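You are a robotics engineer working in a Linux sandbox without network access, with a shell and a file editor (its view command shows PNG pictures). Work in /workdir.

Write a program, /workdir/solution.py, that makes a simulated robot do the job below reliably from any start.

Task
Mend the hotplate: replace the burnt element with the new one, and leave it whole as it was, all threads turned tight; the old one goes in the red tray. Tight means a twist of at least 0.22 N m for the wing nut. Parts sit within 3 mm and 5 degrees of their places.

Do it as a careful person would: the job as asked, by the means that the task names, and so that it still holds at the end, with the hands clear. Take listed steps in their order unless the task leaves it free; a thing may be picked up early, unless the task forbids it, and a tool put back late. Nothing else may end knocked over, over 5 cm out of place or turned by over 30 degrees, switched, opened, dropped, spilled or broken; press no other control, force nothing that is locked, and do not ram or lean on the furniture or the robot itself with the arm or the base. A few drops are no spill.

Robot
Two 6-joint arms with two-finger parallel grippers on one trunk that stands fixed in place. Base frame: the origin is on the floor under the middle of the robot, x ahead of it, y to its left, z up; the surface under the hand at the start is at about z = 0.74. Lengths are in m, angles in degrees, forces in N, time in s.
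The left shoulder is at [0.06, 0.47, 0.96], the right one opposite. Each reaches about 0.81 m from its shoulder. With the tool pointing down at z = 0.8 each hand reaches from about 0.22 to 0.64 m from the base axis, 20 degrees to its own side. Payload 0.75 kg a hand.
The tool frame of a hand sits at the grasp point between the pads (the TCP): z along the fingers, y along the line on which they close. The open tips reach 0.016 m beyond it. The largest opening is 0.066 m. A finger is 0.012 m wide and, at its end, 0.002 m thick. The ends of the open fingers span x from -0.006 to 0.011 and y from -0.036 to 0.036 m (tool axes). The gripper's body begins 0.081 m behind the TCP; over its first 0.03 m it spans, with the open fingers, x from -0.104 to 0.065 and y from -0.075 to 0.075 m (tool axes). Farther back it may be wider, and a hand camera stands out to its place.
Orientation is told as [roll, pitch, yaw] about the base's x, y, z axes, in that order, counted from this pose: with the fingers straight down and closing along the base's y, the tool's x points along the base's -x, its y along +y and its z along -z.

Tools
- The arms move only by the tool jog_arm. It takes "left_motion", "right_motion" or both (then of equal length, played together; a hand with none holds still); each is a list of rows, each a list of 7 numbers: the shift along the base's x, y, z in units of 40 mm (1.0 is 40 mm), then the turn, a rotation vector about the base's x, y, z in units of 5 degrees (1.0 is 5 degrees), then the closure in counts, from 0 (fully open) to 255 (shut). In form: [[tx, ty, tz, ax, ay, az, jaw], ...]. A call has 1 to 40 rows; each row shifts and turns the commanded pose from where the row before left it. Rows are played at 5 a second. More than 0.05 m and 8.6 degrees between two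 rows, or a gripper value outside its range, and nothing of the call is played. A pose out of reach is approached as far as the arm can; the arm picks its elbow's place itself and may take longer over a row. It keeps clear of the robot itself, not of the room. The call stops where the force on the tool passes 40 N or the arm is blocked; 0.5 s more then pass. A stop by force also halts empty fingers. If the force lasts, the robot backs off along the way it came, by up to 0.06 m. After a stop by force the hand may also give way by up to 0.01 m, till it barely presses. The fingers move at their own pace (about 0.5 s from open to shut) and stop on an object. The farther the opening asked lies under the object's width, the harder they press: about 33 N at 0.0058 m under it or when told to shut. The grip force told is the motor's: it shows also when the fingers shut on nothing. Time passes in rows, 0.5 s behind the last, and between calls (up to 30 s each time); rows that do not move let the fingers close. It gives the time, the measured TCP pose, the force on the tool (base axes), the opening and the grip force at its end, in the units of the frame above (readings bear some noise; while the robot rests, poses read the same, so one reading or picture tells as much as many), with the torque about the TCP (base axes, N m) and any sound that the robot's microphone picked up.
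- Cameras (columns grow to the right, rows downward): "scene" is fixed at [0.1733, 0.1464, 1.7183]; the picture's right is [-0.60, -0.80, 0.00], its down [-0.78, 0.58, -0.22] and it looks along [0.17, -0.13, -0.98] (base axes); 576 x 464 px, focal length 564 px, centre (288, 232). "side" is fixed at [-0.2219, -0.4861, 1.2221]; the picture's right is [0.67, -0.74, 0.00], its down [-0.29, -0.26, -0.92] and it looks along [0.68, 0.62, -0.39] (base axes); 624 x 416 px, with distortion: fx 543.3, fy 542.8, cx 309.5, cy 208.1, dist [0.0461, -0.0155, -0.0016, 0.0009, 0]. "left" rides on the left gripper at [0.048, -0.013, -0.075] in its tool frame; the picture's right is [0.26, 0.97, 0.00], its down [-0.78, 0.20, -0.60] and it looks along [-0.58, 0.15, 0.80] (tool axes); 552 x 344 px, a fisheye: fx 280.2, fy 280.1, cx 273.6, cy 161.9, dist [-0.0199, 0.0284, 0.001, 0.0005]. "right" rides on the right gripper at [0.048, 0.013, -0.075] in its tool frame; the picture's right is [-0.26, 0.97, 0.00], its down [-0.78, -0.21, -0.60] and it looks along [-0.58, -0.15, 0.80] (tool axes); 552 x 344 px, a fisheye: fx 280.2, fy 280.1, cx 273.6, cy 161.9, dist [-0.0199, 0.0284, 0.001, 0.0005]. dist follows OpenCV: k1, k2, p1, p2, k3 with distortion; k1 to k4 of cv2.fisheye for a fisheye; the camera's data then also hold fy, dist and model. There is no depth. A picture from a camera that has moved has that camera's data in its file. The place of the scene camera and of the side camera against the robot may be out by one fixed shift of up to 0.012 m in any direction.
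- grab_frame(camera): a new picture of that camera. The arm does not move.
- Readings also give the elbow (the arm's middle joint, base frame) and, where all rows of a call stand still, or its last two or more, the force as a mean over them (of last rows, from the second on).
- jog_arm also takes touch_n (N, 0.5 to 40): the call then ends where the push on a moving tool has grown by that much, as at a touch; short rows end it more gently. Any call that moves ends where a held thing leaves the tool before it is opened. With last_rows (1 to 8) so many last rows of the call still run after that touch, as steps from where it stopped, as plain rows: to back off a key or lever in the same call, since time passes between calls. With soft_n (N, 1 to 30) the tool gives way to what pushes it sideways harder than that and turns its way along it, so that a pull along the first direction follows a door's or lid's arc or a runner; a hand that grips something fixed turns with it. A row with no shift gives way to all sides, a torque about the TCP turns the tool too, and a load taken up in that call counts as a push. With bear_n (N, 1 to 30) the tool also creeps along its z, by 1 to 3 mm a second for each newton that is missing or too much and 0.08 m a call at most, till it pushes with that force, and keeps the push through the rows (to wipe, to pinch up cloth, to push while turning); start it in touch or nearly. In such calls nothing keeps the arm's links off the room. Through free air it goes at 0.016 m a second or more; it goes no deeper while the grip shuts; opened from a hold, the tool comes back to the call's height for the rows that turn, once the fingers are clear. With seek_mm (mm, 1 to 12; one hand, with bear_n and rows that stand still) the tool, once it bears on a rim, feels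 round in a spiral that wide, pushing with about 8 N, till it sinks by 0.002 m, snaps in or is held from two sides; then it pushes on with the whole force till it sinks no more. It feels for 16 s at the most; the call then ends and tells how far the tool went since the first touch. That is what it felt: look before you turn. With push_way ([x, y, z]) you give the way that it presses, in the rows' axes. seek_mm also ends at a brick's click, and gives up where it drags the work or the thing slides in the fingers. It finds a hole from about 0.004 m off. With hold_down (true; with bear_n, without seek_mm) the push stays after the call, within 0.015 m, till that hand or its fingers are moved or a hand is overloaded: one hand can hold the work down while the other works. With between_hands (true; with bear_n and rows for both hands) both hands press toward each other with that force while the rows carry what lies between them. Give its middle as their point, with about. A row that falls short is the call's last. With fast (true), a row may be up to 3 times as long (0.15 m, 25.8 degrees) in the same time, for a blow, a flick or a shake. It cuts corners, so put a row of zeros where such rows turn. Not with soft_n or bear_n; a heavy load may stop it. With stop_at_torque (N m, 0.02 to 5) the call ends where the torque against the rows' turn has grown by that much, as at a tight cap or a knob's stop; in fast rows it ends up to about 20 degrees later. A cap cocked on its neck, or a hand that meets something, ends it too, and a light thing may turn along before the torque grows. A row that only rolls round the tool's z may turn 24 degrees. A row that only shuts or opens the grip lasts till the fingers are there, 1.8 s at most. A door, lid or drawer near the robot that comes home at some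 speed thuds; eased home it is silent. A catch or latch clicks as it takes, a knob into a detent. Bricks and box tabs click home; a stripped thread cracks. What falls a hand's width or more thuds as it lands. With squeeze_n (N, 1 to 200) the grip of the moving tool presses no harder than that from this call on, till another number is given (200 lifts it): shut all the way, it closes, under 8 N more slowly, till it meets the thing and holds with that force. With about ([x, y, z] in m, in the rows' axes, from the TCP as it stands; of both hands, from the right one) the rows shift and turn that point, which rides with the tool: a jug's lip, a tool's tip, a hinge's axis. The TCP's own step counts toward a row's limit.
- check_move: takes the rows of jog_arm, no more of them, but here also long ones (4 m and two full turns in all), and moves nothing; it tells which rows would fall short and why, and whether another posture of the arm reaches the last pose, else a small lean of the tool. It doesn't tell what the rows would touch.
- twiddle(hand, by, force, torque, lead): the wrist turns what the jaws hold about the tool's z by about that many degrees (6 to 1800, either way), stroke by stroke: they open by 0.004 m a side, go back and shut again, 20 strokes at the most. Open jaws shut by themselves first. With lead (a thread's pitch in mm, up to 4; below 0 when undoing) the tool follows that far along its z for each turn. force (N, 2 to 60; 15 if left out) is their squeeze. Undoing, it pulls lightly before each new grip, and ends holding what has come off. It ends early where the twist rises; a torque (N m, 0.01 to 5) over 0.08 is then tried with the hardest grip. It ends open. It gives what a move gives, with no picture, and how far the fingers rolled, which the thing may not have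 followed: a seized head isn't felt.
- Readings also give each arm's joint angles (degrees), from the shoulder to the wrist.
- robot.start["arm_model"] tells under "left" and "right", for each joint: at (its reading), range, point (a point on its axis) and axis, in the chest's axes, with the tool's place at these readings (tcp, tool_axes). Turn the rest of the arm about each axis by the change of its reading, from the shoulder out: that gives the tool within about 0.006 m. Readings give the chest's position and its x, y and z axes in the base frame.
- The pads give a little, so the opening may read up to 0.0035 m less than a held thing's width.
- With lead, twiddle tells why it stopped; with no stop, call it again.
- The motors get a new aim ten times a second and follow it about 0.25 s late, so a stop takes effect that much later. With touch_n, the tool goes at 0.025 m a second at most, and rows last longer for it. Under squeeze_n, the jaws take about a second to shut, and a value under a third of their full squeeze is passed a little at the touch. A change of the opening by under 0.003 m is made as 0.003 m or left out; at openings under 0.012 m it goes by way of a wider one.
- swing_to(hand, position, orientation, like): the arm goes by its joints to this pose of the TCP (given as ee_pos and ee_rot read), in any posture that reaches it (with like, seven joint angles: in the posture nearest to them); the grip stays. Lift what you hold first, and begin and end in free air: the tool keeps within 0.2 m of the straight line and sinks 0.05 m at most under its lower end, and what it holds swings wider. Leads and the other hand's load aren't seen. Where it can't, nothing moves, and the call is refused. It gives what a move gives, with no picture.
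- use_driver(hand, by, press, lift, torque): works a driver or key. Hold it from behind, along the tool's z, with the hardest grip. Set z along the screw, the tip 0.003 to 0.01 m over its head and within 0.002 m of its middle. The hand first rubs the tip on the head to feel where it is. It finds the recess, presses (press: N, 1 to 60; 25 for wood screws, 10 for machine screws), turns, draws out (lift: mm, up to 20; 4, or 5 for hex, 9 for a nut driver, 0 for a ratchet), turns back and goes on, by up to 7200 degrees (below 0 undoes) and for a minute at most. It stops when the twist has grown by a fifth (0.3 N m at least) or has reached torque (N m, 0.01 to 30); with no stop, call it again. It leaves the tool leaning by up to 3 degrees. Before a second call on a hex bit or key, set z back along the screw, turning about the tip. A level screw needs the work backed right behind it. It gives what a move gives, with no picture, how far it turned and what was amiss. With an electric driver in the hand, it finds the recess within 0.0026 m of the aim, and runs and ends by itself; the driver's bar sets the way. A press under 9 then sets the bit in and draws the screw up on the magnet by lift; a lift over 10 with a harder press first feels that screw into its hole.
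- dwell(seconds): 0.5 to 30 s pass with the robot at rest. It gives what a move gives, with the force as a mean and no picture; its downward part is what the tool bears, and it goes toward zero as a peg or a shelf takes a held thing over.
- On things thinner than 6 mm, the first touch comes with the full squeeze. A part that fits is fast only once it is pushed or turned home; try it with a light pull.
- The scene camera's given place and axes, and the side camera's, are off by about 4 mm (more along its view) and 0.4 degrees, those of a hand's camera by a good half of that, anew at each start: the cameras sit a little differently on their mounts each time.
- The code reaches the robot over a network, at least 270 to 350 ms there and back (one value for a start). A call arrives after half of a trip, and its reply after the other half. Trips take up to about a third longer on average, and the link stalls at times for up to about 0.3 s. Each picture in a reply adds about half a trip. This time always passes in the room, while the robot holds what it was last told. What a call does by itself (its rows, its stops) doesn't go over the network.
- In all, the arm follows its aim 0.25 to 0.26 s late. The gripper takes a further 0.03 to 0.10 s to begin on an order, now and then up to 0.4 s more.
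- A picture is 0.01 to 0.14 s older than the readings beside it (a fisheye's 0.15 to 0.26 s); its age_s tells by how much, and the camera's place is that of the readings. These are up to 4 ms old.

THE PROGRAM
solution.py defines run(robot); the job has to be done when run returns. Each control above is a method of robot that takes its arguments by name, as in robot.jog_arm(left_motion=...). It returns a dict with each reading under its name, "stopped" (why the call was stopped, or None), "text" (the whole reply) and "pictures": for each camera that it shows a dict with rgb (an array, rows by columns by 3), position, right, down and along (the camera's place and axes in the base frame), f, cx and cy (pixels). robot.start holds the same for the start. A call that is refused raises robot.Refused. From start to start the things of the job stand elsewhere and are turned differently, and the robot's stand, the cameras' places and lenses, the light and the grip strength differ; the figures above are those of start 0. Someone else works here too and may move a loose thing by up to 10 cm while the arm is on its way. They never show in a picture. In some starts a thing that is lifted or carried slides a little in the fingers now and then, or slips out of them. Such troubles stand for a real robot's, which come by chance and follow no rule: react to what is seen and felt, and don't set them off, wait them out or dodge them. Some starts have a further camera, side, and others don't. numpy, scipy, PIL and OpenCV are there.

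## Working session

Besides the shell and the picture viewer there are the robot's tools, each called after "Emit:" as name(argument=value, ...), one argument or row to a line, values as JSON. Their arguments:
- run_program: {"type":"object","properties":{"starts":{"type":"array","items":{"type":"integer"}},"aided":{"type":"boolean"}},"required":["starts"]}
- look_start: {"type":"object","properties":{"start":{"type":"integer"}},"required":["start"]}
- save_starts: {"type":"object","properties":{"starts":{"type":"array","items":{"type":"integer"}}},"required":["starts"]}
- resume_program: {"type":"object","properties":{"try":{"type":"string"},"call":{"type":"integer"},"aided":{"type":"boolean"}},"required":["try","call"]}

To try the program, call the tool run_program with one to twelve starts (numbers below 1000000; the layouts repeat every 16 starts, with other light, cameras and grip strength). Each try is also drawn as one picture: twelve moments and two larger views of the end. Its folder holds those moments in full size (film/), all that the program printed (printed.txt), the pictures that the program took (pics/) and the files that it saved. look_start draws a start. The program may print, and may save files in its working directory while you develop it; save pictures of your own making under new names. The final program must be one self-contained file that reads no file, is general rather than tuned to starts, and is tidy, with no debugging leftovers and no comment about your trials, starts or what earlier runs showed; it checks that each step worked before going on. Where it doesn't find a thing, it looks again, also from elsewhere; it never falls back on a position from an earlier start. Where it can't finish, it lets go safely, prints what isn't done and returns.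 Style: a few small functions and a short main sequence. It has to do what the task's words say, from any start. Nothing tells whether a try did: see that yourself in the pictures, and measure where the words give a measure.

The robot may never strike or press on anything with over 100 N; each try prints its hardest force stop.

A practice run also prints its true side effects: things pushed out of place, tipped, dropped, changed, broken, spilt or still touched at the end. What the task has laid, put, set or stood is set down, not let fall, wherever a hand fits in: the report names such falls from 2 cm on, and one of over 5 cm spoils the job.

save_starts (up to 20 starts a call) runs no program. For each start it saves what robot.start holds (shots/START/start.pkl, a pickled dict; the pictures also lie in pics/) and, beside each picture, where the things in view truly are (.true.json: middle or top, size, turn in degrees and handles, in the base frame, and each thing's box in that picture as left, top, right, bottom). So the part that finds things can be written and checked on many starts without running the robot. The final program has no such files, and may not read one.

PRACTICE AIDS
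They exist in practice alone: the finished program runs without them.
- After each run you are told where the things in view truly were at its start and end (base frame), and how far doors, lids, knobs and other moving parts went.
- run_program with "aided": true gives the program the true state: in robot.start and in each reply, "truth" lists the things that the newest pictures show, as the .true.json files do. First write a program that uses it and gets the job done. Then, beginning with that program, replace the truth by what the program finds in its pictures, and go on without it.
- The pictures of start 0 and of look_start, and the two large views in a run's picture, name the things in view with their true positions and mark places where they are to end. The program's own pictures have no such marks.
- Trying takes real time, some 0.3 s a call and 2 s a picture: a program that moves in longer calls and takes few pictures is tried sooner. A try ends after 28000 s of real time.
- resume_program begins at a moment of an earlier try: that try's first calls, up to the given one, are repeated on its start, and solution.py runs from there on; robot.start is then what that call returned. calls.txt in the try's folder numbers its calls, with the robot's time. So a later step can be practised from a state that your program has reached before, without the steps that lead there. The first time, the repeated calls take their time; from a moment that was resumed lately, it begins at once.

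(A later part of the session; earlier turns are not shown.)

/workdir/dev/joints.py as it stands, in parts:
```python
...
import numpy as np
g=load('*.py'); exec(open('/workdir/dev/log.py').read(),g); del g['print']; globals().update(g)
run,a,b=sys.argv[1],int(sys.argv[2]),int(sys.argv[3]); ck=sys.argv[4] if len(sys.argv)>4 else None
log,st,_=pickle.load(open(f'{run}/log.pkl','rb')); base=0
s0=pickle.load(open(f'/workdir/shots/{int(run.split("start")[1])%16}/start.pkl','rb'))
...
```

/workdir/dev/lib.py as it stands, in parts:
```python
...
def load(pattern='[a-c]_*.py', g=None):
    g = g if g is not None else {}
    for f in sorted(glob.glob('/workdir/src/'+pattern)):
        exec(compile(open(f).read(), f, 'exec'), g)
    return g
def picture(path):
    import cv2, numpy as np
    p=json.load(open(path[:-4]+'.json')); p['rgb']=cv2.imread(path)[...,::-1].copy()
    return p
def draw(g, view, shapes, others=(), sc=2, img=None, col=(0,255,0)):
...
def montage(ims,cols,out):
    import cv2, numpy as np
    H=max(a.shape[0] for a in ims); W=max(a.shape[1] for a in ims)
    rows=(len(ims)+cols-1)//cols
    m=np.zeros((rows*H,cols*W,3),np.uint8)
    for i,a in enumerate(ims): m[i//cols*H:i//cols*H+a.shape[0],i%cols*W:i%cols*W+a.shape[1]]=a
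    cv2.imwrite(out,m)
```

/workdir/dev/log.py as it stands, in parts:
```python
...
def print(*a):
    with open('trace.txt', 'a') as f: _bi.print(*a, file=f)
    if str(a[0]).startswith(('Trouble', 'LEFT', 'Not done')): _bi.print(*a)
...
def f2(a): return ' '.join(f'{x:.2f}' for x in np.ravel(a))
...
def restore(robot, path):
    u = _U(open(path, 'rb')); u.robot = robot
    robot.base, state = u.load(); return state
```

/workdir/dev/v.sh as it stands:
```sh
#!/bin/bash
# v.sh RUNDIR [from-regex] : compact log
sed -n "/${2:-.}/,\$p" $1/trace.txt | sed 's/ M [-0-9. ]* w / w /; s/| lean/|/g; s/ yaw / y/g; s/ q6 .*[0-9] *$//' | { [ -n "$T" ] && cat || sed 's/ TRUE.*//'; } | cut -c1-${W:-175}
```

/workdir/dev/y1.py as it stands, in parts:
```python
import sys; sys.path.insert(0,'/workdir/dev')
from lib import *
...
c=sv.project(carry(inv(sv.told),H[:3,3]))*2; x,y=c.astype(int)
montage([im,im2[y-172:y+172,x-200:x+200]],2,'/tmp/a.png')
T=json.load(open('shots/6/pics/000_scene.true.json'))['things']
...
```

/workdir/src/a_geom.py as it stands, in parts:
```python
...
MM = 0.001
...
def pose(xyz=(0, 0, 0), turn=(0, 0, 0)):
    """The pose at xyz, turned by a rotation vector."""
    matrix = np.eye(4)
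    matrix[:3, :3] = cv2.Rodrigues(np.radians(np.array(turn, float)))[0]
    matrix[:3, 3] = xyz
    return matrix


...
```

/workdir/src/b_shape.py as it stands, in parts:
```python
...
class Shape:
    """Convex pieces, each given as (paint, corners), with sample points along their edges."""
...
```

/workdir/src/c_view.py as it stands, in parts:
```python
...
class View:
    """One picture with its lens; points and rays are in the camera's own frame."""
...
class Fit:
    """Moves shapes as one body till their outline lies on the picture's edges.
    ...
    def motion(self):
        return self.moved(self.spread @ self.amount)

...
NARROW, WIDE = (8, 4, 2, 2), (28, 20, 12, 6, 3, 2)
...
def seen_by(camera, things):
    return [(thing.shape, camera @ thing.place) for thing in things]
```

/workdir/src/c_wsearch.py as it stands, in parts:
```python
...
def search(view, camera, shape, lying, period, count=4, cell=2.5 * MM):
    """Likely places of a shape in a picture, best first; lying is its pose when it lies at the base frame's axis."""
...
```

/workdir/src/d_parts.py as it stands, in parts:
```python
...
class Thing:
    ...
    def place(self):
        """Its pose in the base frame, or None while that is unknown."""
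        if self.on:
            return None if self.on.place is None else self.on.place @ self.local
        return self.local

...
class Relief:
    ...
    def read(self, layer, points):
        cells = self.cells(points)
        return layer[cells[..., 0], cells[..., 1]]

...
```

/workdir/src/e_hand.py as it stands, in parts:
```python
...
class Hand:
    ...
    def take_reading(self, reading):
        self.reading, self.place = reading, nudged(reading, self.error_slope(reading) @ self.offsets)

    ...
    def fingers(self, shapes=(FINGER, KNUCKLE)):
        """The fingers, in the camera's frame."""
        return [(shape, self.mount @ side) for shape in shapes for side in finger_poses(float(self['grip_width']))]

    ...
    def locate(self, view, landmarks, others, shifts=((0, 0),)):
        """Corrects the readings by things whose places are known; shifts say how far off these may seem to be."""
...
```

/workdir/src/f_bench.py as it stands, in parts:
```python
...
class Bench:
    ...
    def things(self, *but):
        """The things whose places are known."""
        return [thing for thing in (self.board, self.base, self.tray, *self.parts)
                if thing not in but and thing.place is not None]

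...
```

```bash
cd /workdir && T=1 W=215 dev/v.sh runs/018_start11 "== put_in cover" | sed '/== screw_on/,$d' | grep -v "find tray\|find board\|go miss\|wing nut" | sed 's/ | -\?[0-9.]* -\?[0-9.]* y/ y/' | cut -c1-185 | head -70
```

```text
== put_in cover  real 843s cpu 29s
  plan cover left w27 cost 0.3 from (-89.5 309.0 29.4 y0.5) to (-0.0 -0.0 69.0 | -0.0 -0.0 y0.0) last True 0.0s
     #414 find cover True 0.99/337/n1 d 0.4 -0.3 0.5 0.3 0.1 0.2 at (-89.5 308.6 -39.0 y0.7) on None TRUE [([0.304, 0.339, 0.769], -89.0, 0)]
  plan cover left w27 cost 0.3 from (-89.0 308.2 30.0 y0.7) to (-0.0 -0.0 69.0 | -0.0 -0.0 y0.0) last True 0.0s
     #417 find cover True 0.96/238/n1 d -0.2 0.3 -0.5 -0.3 -0.1 -0.2 at (-89.7 308.8 -39.5 y0.5) on None TRUE [([0.304, 0.339, 0.769], -89.0, 0)]
     #419 find cover True 0.84/231/n1 d -0.3 -0.3 -0.1 0.0 -0.1 -0.1 at (-90.0 308.6 -39.6 y0.4) on None TRUE [([0.304, 0.339, 0.769], -89.0, 0)]
[801.1 #422] settled 3 miss -0.2 0.3 0.7 0.1 -0.6 -0.2 (-89.5 308.3 28.7 y0.6) F 4.7 -3.0 -2.7 w 45.0
[803.2 #423] gripped (-89.8 308.5 28.7 y0.6) F 5.7 -3.9 0.3 w 27.4
     #425 held cover True 0.81/214/n1 off -0.1 0.1 -0.6 0.1 -0.5 0.1 at (-92.1 310.0 -28.1 y0.5) TRUE [([0.302, 0.34, 0.781], -89.0, 1)]
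     #427 held cover True 0.81/215/n1 off 0.0 0.1 -0.5 0.1 -0.6 0.1 at (-1.5 1.4 44.1 y-0.2) TRUE [([0.389, 0.03, 0.853], -90.0, 1)]
     #429 held cover True 0.80/213/n1 off -0.1 0.1 -0.6 0.1 -0.4 0.0 at (-1.7 0.5 28.0 y-0.1) TRUE [([0.389, 0.03, 0.836], -90.0, 1)]
[830.4 #439] settled 10 miss -0.4 0.5 -0.5 0.2 0.1 -0.1 (0.4 -0.7 95.4 y0.1) F 11.2 -14.3 -4.6 w 27.4
[839.9 #445] forced 6 left -3.0 (-0.8 0.5 85.4 y0.1) F 1.6 -2.7 0.1 w 27.4
[852.6 #453] forced 8 left 9.4 (-0.5 -0.4 74.8 y0.1) F -3.1 2.8 12.5 w 27.4
[869.0 #462] settled 8 miss 0.1 0.2 0.7 0.0 -0.5 -0.4 (-0.1 -0.3 94.2 y0.4) F 2.7 -5.5 -5.3 w 27.4
[873.8 #465] forced 3 left 0.0 (-0.1 0.2 88.4 y0.4) F -5.2 6.6 -0.3 w 27.4
[883.4 #471] forced 6 left 9.6 (0.5 -0.2 75.0 y0.2) F 3.3 -5.8 14.1 w 27.4
[902.9 #482] settled 10 miss 0.1 0.7 -0.4 0.6 -0.7 -0.3 (1.3 0.7 95.3 y0.3) F 4.6 -11.7 -1.5 w 27.4
[912.0 #488] forced 6 left -0.2 (1.2 0.9 88.2 y0.3) F -0.7 -5.0 2.0 w 27.4
[928.1 #499] forced 11 left 9.4 (0.5 0.2 74.8 y-0.0) F -6.3 1.9 15.9 w 27.4
[948.9 #510] settled 10 miss -1.4 -0.6 -0.2 -0.2 0.4 -0.2 (-0.1 -1.1 95.1 y0.2) F -2.2 6.2 -9.4 w 27.4
[955.6 #514] forced 4 left 0.2 (-1.6 -0.7 88.6 y0.1) F -7.4 12.8 -1.7 w 27.4
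[972.6 #525] forced 11 left 9.5 (-1.1 -1.1 74.9 y-0.2) F 2.0 -0.5 16.8 w 27.4
[983.2 #530] settled 4 miss -0.0 -0.3 0.4 -0.4 0.1 -0.2 (1.5 -1.4 94.5 y0.3) F -15.4 20.6 -0.1 w 27.4
[987.7 #533] forced 3 left -0.1 (2.1 -1.7 88.3 y0.5) F -8.8 11.9 -1.4 w 27.4
[999.2 #540] forced 7 left 9.2 (0.9 -1.2 74.6 y0.1) F -5.7 6.4 13.5 w 27.4
[1014.9 #549] settled 8 miss -0.2 0.2 -0.5 0.7 0.6 0.0 (-1.4 1.2 95.4 y-0.0) F 9.3 -11.1 -7.4 w 27.4
[1024.3 #555] forced 6 left 0.5 (-1.8 1.0 88.9 y0.1) F -1.9 3.9 -0.7 w 27.4
[1042.7 #567] forced 12 left 9.1 (-1.1 0.1 74.5 y-0.1) F 1.1 -1.3 14.0 w 27.4
[1062.7 #578] settled 10 miss -0.1 0.5 -0.5 0.2 -0.1 -0.7 (0.1 -0.6 95.4 y-1.3) F -3.4 2.5 -5.0 w 27.7
[1069.0 #582] forced 4 left 3.8 (-0.2 -1.7 92.2 y-1.3) F 3.1 -7.2 13.6 w 28.1
[1081.2 #589] settled 6 miss 0.0 -0.2 -1.1 -0.3 -0.6 -0.4 (-0.0 0.1 96.0 y2.5) F -9.2 10.5 -2.5 w 27.4
[1085.7 #592] forced 3 left 0.4 (-0.1 -0.1 88.8 y2.7) F -9.0 10.0 -1.9 w 27.4
[1097.3 #599] forced 7 left 8.8 (-0.1 0.0 74.2 y2.3) F -0.1 -1.2 19.7 w 27.4
Trouble: the cover does not go onto its seat.
     #603 find hotplate True 0.86/565/n1 d 0.3 -0.4 0.0 0.0 0.0 -0.1 at (401.7 32.4 752.0 y-0.1) on None TRUE []
     #603 find burnt element True 0.89/829/n1 d 3.6 -0.1 -0.7 -0.2 -0.4 0.2 at (10.3 -364.9 -22.8 y0.4) on None TRUE [([0.37, -0.335, 0.768], -90.0, 5)]
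  plan cover left w27 cost 0.3 from (-133.7 421.3 188.1 y0.9) to (-0.0 -0.1 68.4 | 0.4 -0.1 y0.0) last True 0.0s
     #605 held cover True 0.84/211/n1 off -0.5 -0.1 6.2 0.5 -2.1 2.8 at (0.7 4.7 38.3 y-1.9) TRUE [([0.39, 0.033, 0.847], -92.0, 1)]
     #607 held cover True 0.87/211/n1 off -0.6 -0.1 6.1 0.5 -2.1 2.8 at (-1.1 4.0 28.9 y0.9) TRUE [([0.39, 0.032, 0.838], -89.0, 1)]
[1133.1 #617] settled 10 miss 0.1 -0.2 -0.8 -0.4 -0.3 -0.7 (-0.1 0.1 102.5 y3.5) F -0.2 -1.8 -5.2 w 27.4
[1142.7 #623] forced 6 left -4.3 (-1.4 0.9 90.8 y3.6) F -0.3 0.4 1.5 w 27.4
[1153.9 #630] forced 7 left 2.2 (-1.2 0.9 74.4 y3.0) F 7.1 -9.2 15.2 w 27.4
     #634 loc left hotplate 0.85/94/n1 d -0.1 -0.7 0.4 -0.1 -0.2 -0.2
     #634 find cover True 0.93/196/n1 d -0.4 0.7 -0.1 -0.3 -0.1 -0.3 at (-0.4 0.7 -0.1 y-0.3) on hotplate TRUE [([0.39, 0.03, 0.808], -90.0, 0)]
== checkpoint 7 at call 634
```

```bash
cd /workdir && ls runs/018_start9/pics | wc -l; ls runs/018_start9/pics | grep -E "^5[3-5].*png" | tr '\n' ' '; for s in 2 3 4 6 7 8 9 10 11 12 13 14; do echo -n "$s: "; grep -o "loc [a-z]* tray [0-9./]*" runs/018_start$s/trace.txt | awk '{printf "%s%s ", substr($2,1,1), $4}' | sed 's/0\././g; s/\/ / /g' | cut -c1-330; echo; done
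```

```text
346
531_left.png 533_left.png 548_left.png 551_left.png 553_left.png 559_left.png 2: l.30/60 l.31/52 l.18/56 l.81/226 l.56/170 l.84/313 r.90/315 r.98/289 r.99/169 r.00/0 r.00/0 r.00/0 r.96/193 r.97/183 r.97/236 

3: r.96/55 r.71/285 r.97/179 r.95/234 l.46/48 l.74/38 l1.00/38 

4: r.61/95 r.97/188 r.94/194 r.95/229 r.99/169 r.65/339 r.58/271 r.51/244 

6: r.65/98 r.86/226 r.93/182 r.94/228 

7: r.96/367 r.96/367 r.76/212 r.98/115 r1.00/100 r1.00/137 l.96/105 l1.00/65 l1.00/66 

8: r.76/408 r.94/334 r.81/263 r.95/182 r.95/172 r.96/221 

9: r.75/436 r.97/338 r.64/336 r.95/188 r.96/109 r.96/229 r.98/174 r.67/327 r.34/260 r.97/295 r.97/295 r.98/169 r.58/330 r.40/256 r.45/229 

10: l.60/147 l.34/100 l.45/114 r.77/222 r.89/187 r.85/168 r.94/242 

11: r.65/195 r.47/49 r.75/285 r.95/223 r.95/201 r.95/263 r.95/169 r.61/313 r.57/258 r.55/234 r.94/326 r.95/328 r.67/362 r.59/162 r.48/104 r.00/50 

12: r.77/460 r.94/366 r.77/290 r.88/186 r.89/182 r.96/243 

13: r.98/335 r.97/335 r.90/289 r1.00/103 r1.00/98 r.99/116 r.99/172 r.63/345 r.49/272 r.43/262 

14: l1.00/29 l1.00/23 l.90/39 r.98/313 r.98/313 r.99/272 r.81/157 r.59/130 r.67/140 r.94/204 r.95/180 r.96/250 l.79/404 l.62/52 l.83/46 l.91/46 
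```

```bash
cd /workdir && for s in 4 9 11 13 10 2; do echo "$s: $(grep -E "loc [a-z]* tray 0.[1-6]" runs/018_start$s/trace.txt | awk '{printf "%s ",$1}') | $(ls runs/018_start$s/pics | grep 'right.png' | tr '\n' ' ')"; done; ls runs/018_start9/pics | grep left.png | sed -n '60,110p' | tr '\n' ' '; grep -n grab_frame runs/018_start9/calls.txt | sed -n '100,135p' | cut -d: -f1 | tr '\n' ' '
```

```text
4: #389 #420 #422 #432  | 000_right.png 438_right.png 441_right.png 444_right.png 446_right.png 452_right.png 455_right.png 457_right.png 467_right.png 470_right.png 473_right.png 475_right.png 485_right.png 489_right.png 491_right.png 502_right.png 
9: #511 #539 #541 #553 #555 #560  | 000_right.png 564_right.png 566_right.png 569_right.png 571_right.png 576_right.png 579_right.png 581_right.png 589_right.png 592_right.png 595_right.png 597_right.png 604_right.png 606_right.png 609_right.png 611_right.png 616_right.png 619_right.png 621_right.png 628_right.png 
11: #279 #281 #363 #365 #374 #797 #800 #802  | 000_right.png 1000_right.png 1017_right.png 186_right.png 188_right.png 191_right.png 193_right.png 199_right.png 207_right.png 213_right.png 224_right.png 231_right.png 237_right.png 243_right.png 250_right.png 257_right.png 267_right.png 274_right.png 280_right.png 288_right.png 295_right.png 305_right.png 307_right.png 321_right.png 324_right.png 326_right.png 333_right.png 381_right.png 384_right.png 386_right.png 391_right.png 395_right.png 397_right.png 406_right.png 409_right.png 412_right.png 414_right.png 424_right.png 427_right.png 429_right.png 461_right.png 858_right.png 860_right.png 863_right.png 865_right.png 874_right.png 876_right.png 878_right.png 900_right.png 903_right.png 905_right.png 913_right.png 926_right.png 934_right.png 941_right.png 949_right.png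 958_right.png 966_right.png 972_right.png 979_right.png 986_right.png 993_right.png 
13: #394 #396 #404  | 000_right.png 413_right.png 415_right.png 418_right.png 420_right.png 425_right.png 428_right.png 430_right.png 438_right.png 441_right.png 444_right.png 447_right.png 455_right.png 458_right.png 460_right.png 482_right.png 
10: #396 #398 #402  | 000_right.png 531_right.png 533_right.png 536_right.png 538_right.png 543_right.png 546_right.png 548_right.png 556_right.png 
2: #352 #354 #366 #442  | 000_right.png 510_right.png 512_right.png 516_right.png 518_right.png 525_right.png 528_right.png 530_right.png 540_right.png 
361_left.png 369_left.png 378_left.png 387_left.png 402_left.png 411_left.png 413_left.png 433_left.png 435_left.png 438_left.png 440_left.png 447_left.png 457_left.png 459_left.png 468_left.png 471_left.png 473_left.png 483_left.png 486_left.png 489_left.png 491_left.png 510_left.png 513_left.png 515_left.png 524_left.png 527_left.png 531_left.png 533_left.png 548_left.png 551_left.png 553_left.png 559_left.png 633_left.png 635_left.png 638_left.png 640_left.png 647_left.png 650_left.png 652_left.png 676_left.png 679_left.png 682_left.png 684_left.png 690_left.png 692_left.png 694_left.png 724_left.png 727_left.png 730_left.png 732_left.png 740_left.png 560 563 565 572 576 578 581 583 590 593 595 618 621 624 626 632 634 636 665 668 671 673 681 683 685 697 700 702 710 717 729 736 744 751 760 766 
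```

```bash
cd /workdir && cat > dev/replay.py <<'E'
import sys,re; sys.path.insert(0,'/workdir/dev')
from lib import *
import cv2, numpy as np, json, pickle, glob
g=load('*.py'); exec(open('/workdir/dev/log.py').read(),g); del g['print']; globals().update({k:v for k,v in g.items() if k!='__builtins__'})
class R: pass
def replay(run,ck,call):
    """bench of checkpoint ck, and the picture of that call"""
    r=R(); bench,_=restore(r,f'{run}/ck_{ck}.pkl')
    log,st,_=pickle.load(open(f'{run}/log.pkl','rb')); r.start=st
    first=int(re.search(r'at call (\d+)',open(f'{run}/trace.txt').read()).group(1))
    grabs=[i+1+first for i,l in enumerate(log) if l[0]=='grab_frame']
    pics=sorted((p for p in glob.glob(f'{run}/pics/*.png') if not os.path.basename(p).startswith('000')),key=lambda p:int(os.path.basename(p).split('_')[0]))
    path=pics[len(pics)-len(grabs)+grabs.index(call)]; cam=log[call-1-first][1]['camera']; assert cam in path,(cam,path)
    v=View(picture(path)); h=next((h for h in bench.hands if h.side==cam),None)
    if h:
        h.reply=next(l[2] for l in log[:call-first][::-1] if l[0]!='grab_frame'); h.take_reading(v.told@h.told_mount)
    return bench,h,v,log[call-1-first][2]
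E
cat > dev/y2.py <<'E'
exec(open('/workdir/dev/replay.py').read())
ims=[]
for run,ck,call in (('runs/018_start9',5,541),('runs/018_start2',5,352)):
    b,h,v,_=replay(run,ck,call)
    f=h.locate(v,[b.tray],b.things(b.tray)); print(f.share,f.count)
    ims.append(draw(g,v,seen_by(h.camera,[b.tray]),h.fingers(),sc=1))
montage(ims,2,'/tmp/a.png')
E
python3 dev/y2.py
```

```text
0.2617801047120419 191
0.22580645161290322 62
```

View /tmp/a.png

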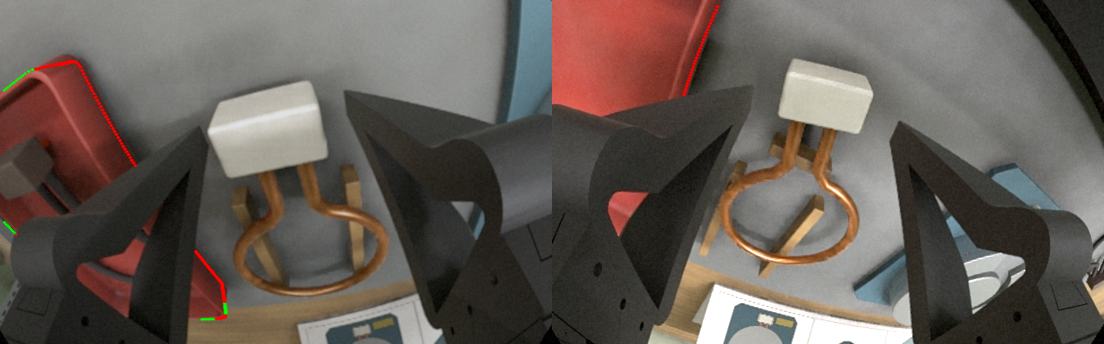

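```bash
cd /workdir && cat > dev/y2.py <<'E'
exec(open('/workdir/dev/replay.py').read())
ims=[]
for run,ck,call,box in (('runs/018_start9',5,541,(20,40,170,190)),('runs/018_start2',5,352,(60,0,210,150))):
    b,h,v,_=replay(run,ck,call)
    f=h.locate(v,[b.tray],b.things(b.tray)); print(f.share,f.count)
    im=draw(g,v,seen_by(h.camera,[b.tray]),h.fingers(),sc=3); x0,y0,x1,y1=np.array(box)*3
    ims.append(im[y0:y1,x0:x1])
montage(ims,2,'/tmp/a.png')
E
python3 dev/y2.py
```

```text
0.2617801047120419 191
0.22580645161290322 62
```

View /tmp/a.png

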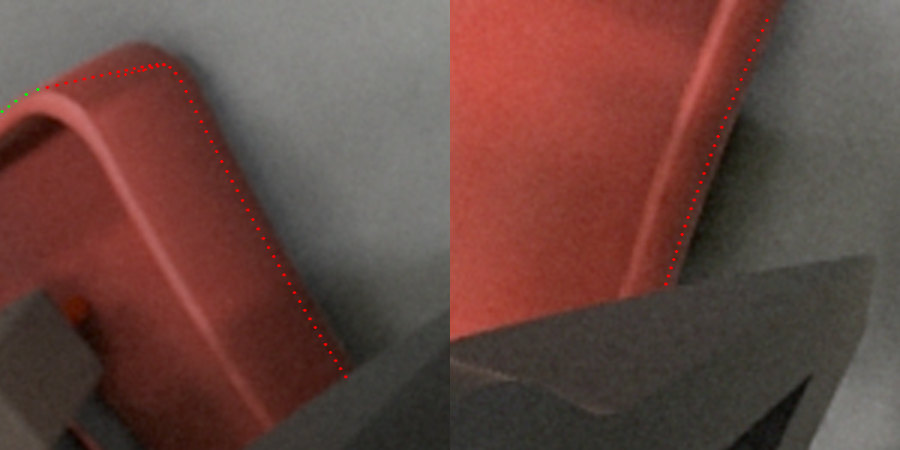

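```bash
cd /workdir && cat > dev/y3.py <<'E'
exec(open('/workdir/dev/replay.py').read())
def tray(r0,rt=10,rc=10):
    def posts(radius, z):
        return [(np.sign(np.cos(corner)) * (110-rc) + (radius+rc-10) * np.cos(corner + a),
                 np.sign(np.sin(corner)) * (67.5-rc) + (radius+rc-10) * np.sin(corner + a), z)
                for corner in np.radians([45, 135, 225, 315]) for a in np.radians([-45, 0, 45])]
    wall = np.stack([posts(r0, 0), posts(rt, 27), posts(rt, 30), posts(7, 30), posts(6, 4)], axis=1)
    return Shape([('red', posts(r0, 0) + posts(r0, 4))]+ [('red', np.vstack(pair)) for pair in zip(wall, np.roll(wall, 1, axis=0))])
cases=[replay(*c) for c in (('runs/018_start9',5,541),('runs/018_start9',5,539),('runs/018_start9',5,553),('runs/018_start2',5,352),('runs/018_start4',5,420),('runs/018_start4',5,432),('runs/018_start13',5,396),('runs/018_start11',4,279),('runs/018_start10',5,396))]
import copy
for p in ((4,),(7,),(8.5,),(9.5,),(10,),(10,10,8),(10,10,12)):
    S=tray(*p); out=[]
    for b,h,v,_ in cases:
        cam=h.camera; f=Fit(v,[(S,cam@b.tray.place)],h.fingers()+seen_by(cam,b.things(b.tray)),cam@pose(h.place[:3,3]),[1.5*MM]*3+[.4]*3,WIDE); out.append(f.share)
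    print(p,f2(out),f2(np.mean(out)))
E
python3 dev/y3.py
```

```text
(4,) 0.40 0.71 0.63 0.34 0.74 0.59 0.47 0.70 0.59 0.58
(7,) 0.46 0.64 0.56 0.23 0.76 0.61 0.35 0.58 0.59 0.53
(8.5,) 0.53 0.62 0.61 0.20 0.61 0.60 0.42 0.75 0.59 0.55
(9.5,) 0.56 0.75 0.69 0.07 0.63 0.65 0.34 0.76 0.58 0.56
(10,) 0.53 0.77 0.69 0.00 0.78 0.76 0.33 0.89 0.59 0.59
(10, 10, 8) 0.50 0.73 0.62 0.00 0.76 0.72 0.31 0.79 0.61 0.56
(10, 10, 12) 0.55 0.76 0.69 0.00 0.58 0.60 0.33 0.93 0.58 0.56
```

```bash
cd /workdir && python3 - <<'E'
s=open('dev/y3.py').read().split("import copy")[0]
exec(s)
S=tray(10); ims=[]
for k in (0,3,4,6):
    b,h,v,_=cases[k]
    cam=h.camera; f=Fit(v,[(S,cam@b.tray.place)],h.fingers()+seen_by(cam,b.things(b.tray)),cam@pose(h.place[:3,3]),[1.5*MM]*3+[.4]*3,WIDE)
    print(f.share,f.count,f.amount)
    ims.append(draw(g,v,[(S,f.motion@cam@b.tray.place)],h.fingers(),sc=2)[:,:480] if k!=3 else draw(g,v,[(S,f.motion@cam@b.tray.place)],h.fingers(),sc=2)[:,:480])
montage([ims[0],ims[2],ims[3]],3,'/tmp/a.png')
E
```

```text
0.532319391634981 263 [-0.09 -0.73  1.12 -0.68 -0.25  0.18]
0.0 60 [0. 0. 0. 0. 0. 0.]
0.7820895522388059 335 [ 0.57 -0.78  2.33 -1.33 -0.89  1.05]
0.33073929961089493 257 [-0.67 -1.49 -0.27  0.17  0.03 -1.41]
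```

View /tmp/a.png

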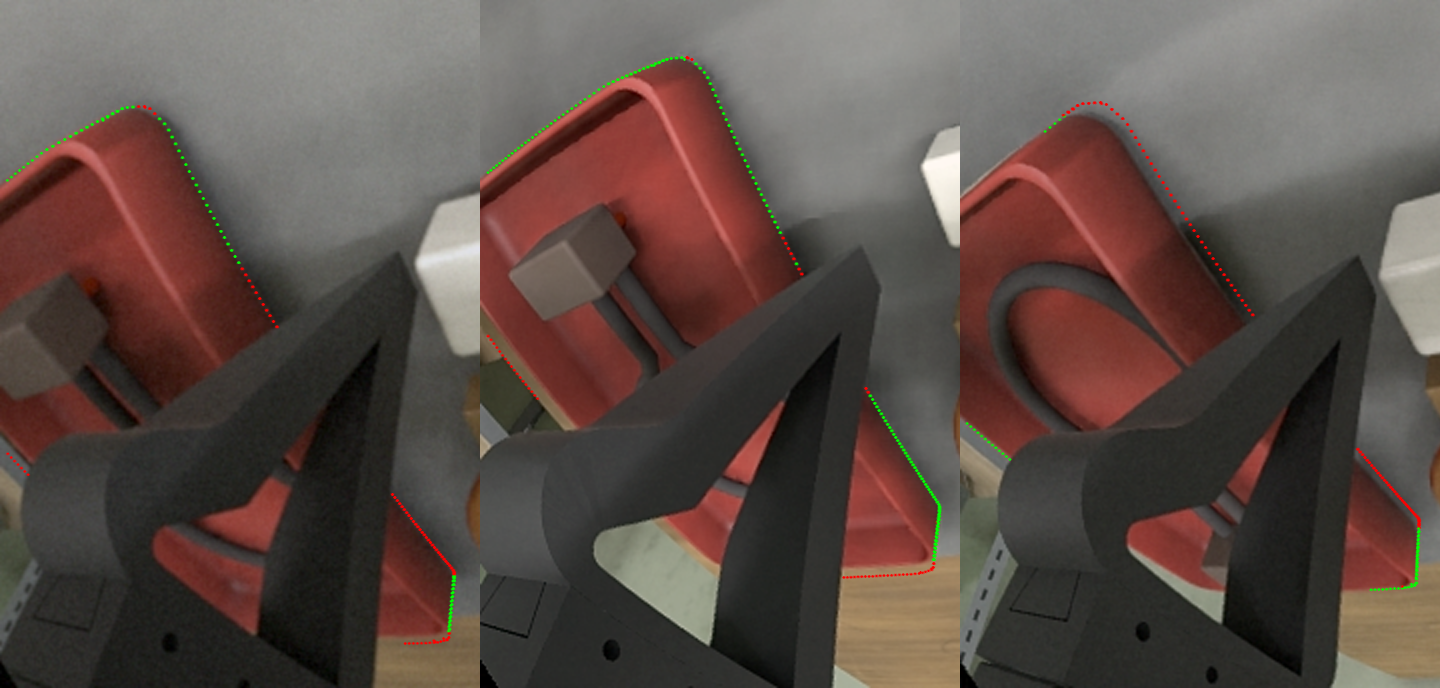

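```bash
cd /workdir && python3 - <<'E'
import re,glob,numpy as np,pickle
for d in sorted(glob.glob('runs/01[78]_start*')):
    L=open(d+'/trace.txt').read().split('\n'); ev=[]; last={}; step=''
    for l in L:
        if l.startswith('== ') and 'checkpoint' not in l: step=l.split('  ')[0][3:]
        m=re.search(r'#(\d+) find (.*?) True \S+ d ([-\d. ]+) at',l)
        if m and m.group(3).strip()!='-':
            v=np.array(m.group(3).split(),float)
            if np.hypot(*v[:2])>13: ev.append(f'#{m.group(1)} {m.group(2)} moved {np.hypot(*v[:2]):.0f}')
            last.pop(m.group(2),None)
        m=re.search(r'#(\d+) held (.*?) True \S+ off ([-\d. ]+) at',l)
        if m:
            v=np.array(m.group(3).split(),float); p=last.get(m.group(2),0*v); last[m.group(2)]=v
            if np.abs(v-p).max()>2.8: ev.append(f'#{m.group(1)} {m.group(2)} slid {np.round(v-p).astype(int).tolist()}')
        m=re.search(r'forced (\d+) left (\S+).* F \S+ \S+ (\S+)',l)
        if m and step=='take_out burnt element' and float(m.group(3))<0: ev.insert(0,f'pull {m.group(1)}')
    log,_,_=pickle.load(open(d+'/log.pkl','rb'))
    snd={x[:60] for l in log for x in l[2].get('text','').split('\n') if 'sound' in x or 'heard' in x or 'click' in x or 'thud' in x}
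    print(d[5:],ev,snd or '')
E
```

```text
017_start1 ['pull 7'] 
017_start11 [] 
017_start12 [] 
017_start5 ['pull 8'] 
017_start6 [] 
017_start9 [] 
018_start10 ['pull 7'] 
018_start11 ['#343 burnt element slid [-5, 0, 9, 0, -3, 0]', '#605 cover slid [0, 0, 7, 0, -2, 3]'] 
018_start12 ['pull 7'] 
018_start13 ['pull 9', '#437 cover moved 87'] 
018_start14 ['pull 7', '#675 right wing nut moved 86'] 
018_start2 ['pull 8', '#419 burnt element moved 86', '#419 right wing nut moved 118', '#542 left wing nut moved 74'] 
018_start3 ['pull 7'] 
018_start4 ['pull 9', '#140 left wing nut slid [0, 0, 6, 0, 0, 0]', '#328 cover slid [-1, 0, 7, 0, -2, 0]', '#370 burnt element slid [0, 0, 1, 0, 6, 0]', '#400 burnt element slid [-1, 0, 13, 0, 0, 0]', '#403 burnt element slid [1, 0, 1, 0, 7, 0]'] 
018_start6 ['pull 7', '#538 new element slid [-4, 0, 3, 0, -1, 1]'] 
018_start7 ['pull 7'] 
018_start8 ['pull 6', '#446 new element slid [1, 0, 17, 0, 0, -2]', '#449 new element slid [0, 0, 0, -1, 3, 0]'] 
018_start9 ['pull 10'] 
```

```bash
cd /workdir && T=1 W=215 dev/v.sh runs/018_start8 "== put_in new" | sed '/== discard/,$d' | grep -v "loc \|go miss" | sed 's/ | -\?[0-9.]* -\?[0-9.]* y/ y/' | cut -c1-170 | awk '{n=$0; sub(/.*#/,"",n); n=n+0; if(n>=440) print}' | head -36
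```

```text
     #441 find new element True 0.88/757/n1 d -0.4 -0.1 0.0 0.1 0.1 -0.1 at (37.7 -176.1 -19.3 y3.9) on None TRUE [([0.496, 0.011, 0.77], -86.0, 15)]
[797.9 #443] settled 2 miss -0.3 -0.0 -0.8 0.2 0.0 -0.2 (-64.1 -170.5 32.1 y4.1) F -9.7 11.8 2.3 w 55.0
[800.0 #444] gripped (-64.1 -170.7 32.1 y3.9) F -5.4 8.3 2.3 w 37.4
     #446 held new element True 0.90/640/n2 off 1.4 -0.1 16.6 0.3 -0.2 -1.6 at (36.5 -178.6 -19.1 y5.6) TRUE [([0.494, 0.008, 0.77], -84.0, 15)]
     #449 held new element True 0.91/605/n1 off 1.8 0.1 17.1 -0.5 3.1 -1.2 at (-4.9 2.2 29.9 y-0.1) TRUE [([0.456, 0.182, 0.821], -90.0, 4)]
     #451 held new element True 0.88/600/n1 off 1.9 0.1 17.1 -0.8 3.2 -1.1 at (-0.6 1.4 18.3 y0.3) TRUE [([0.458, 0.181, 0.808], -90.0, 1)]
[816.7 #454] settled 3 miss 0.2 0.3 -0.7 0.2 -0.0 -0.1 (-102.3 -0.1 82.9 y-1.0) F 0.8 -1.5 1.2 w 37.4
[825.3 #460] forced 6 left 1.5 (-100.6 0.7 77.1 y-1.1) F -2.2 3.1 15.2 w 37.4
[836.2 #467] forced 7 left 0.1 (-100.8 0.0 64.2 y-1.1) F -3.7 2.0 16.6 w 37.4
     #471 find new element True 0.88/66/n1 d -0.1 -0.2 0.1 0.2 -0.0 -0.2 at (-0.1 -0.2 0.1 y-0.2) on hotplate TRUE [([0.459, 0.18, 0.788], -91.0, 0)]
```

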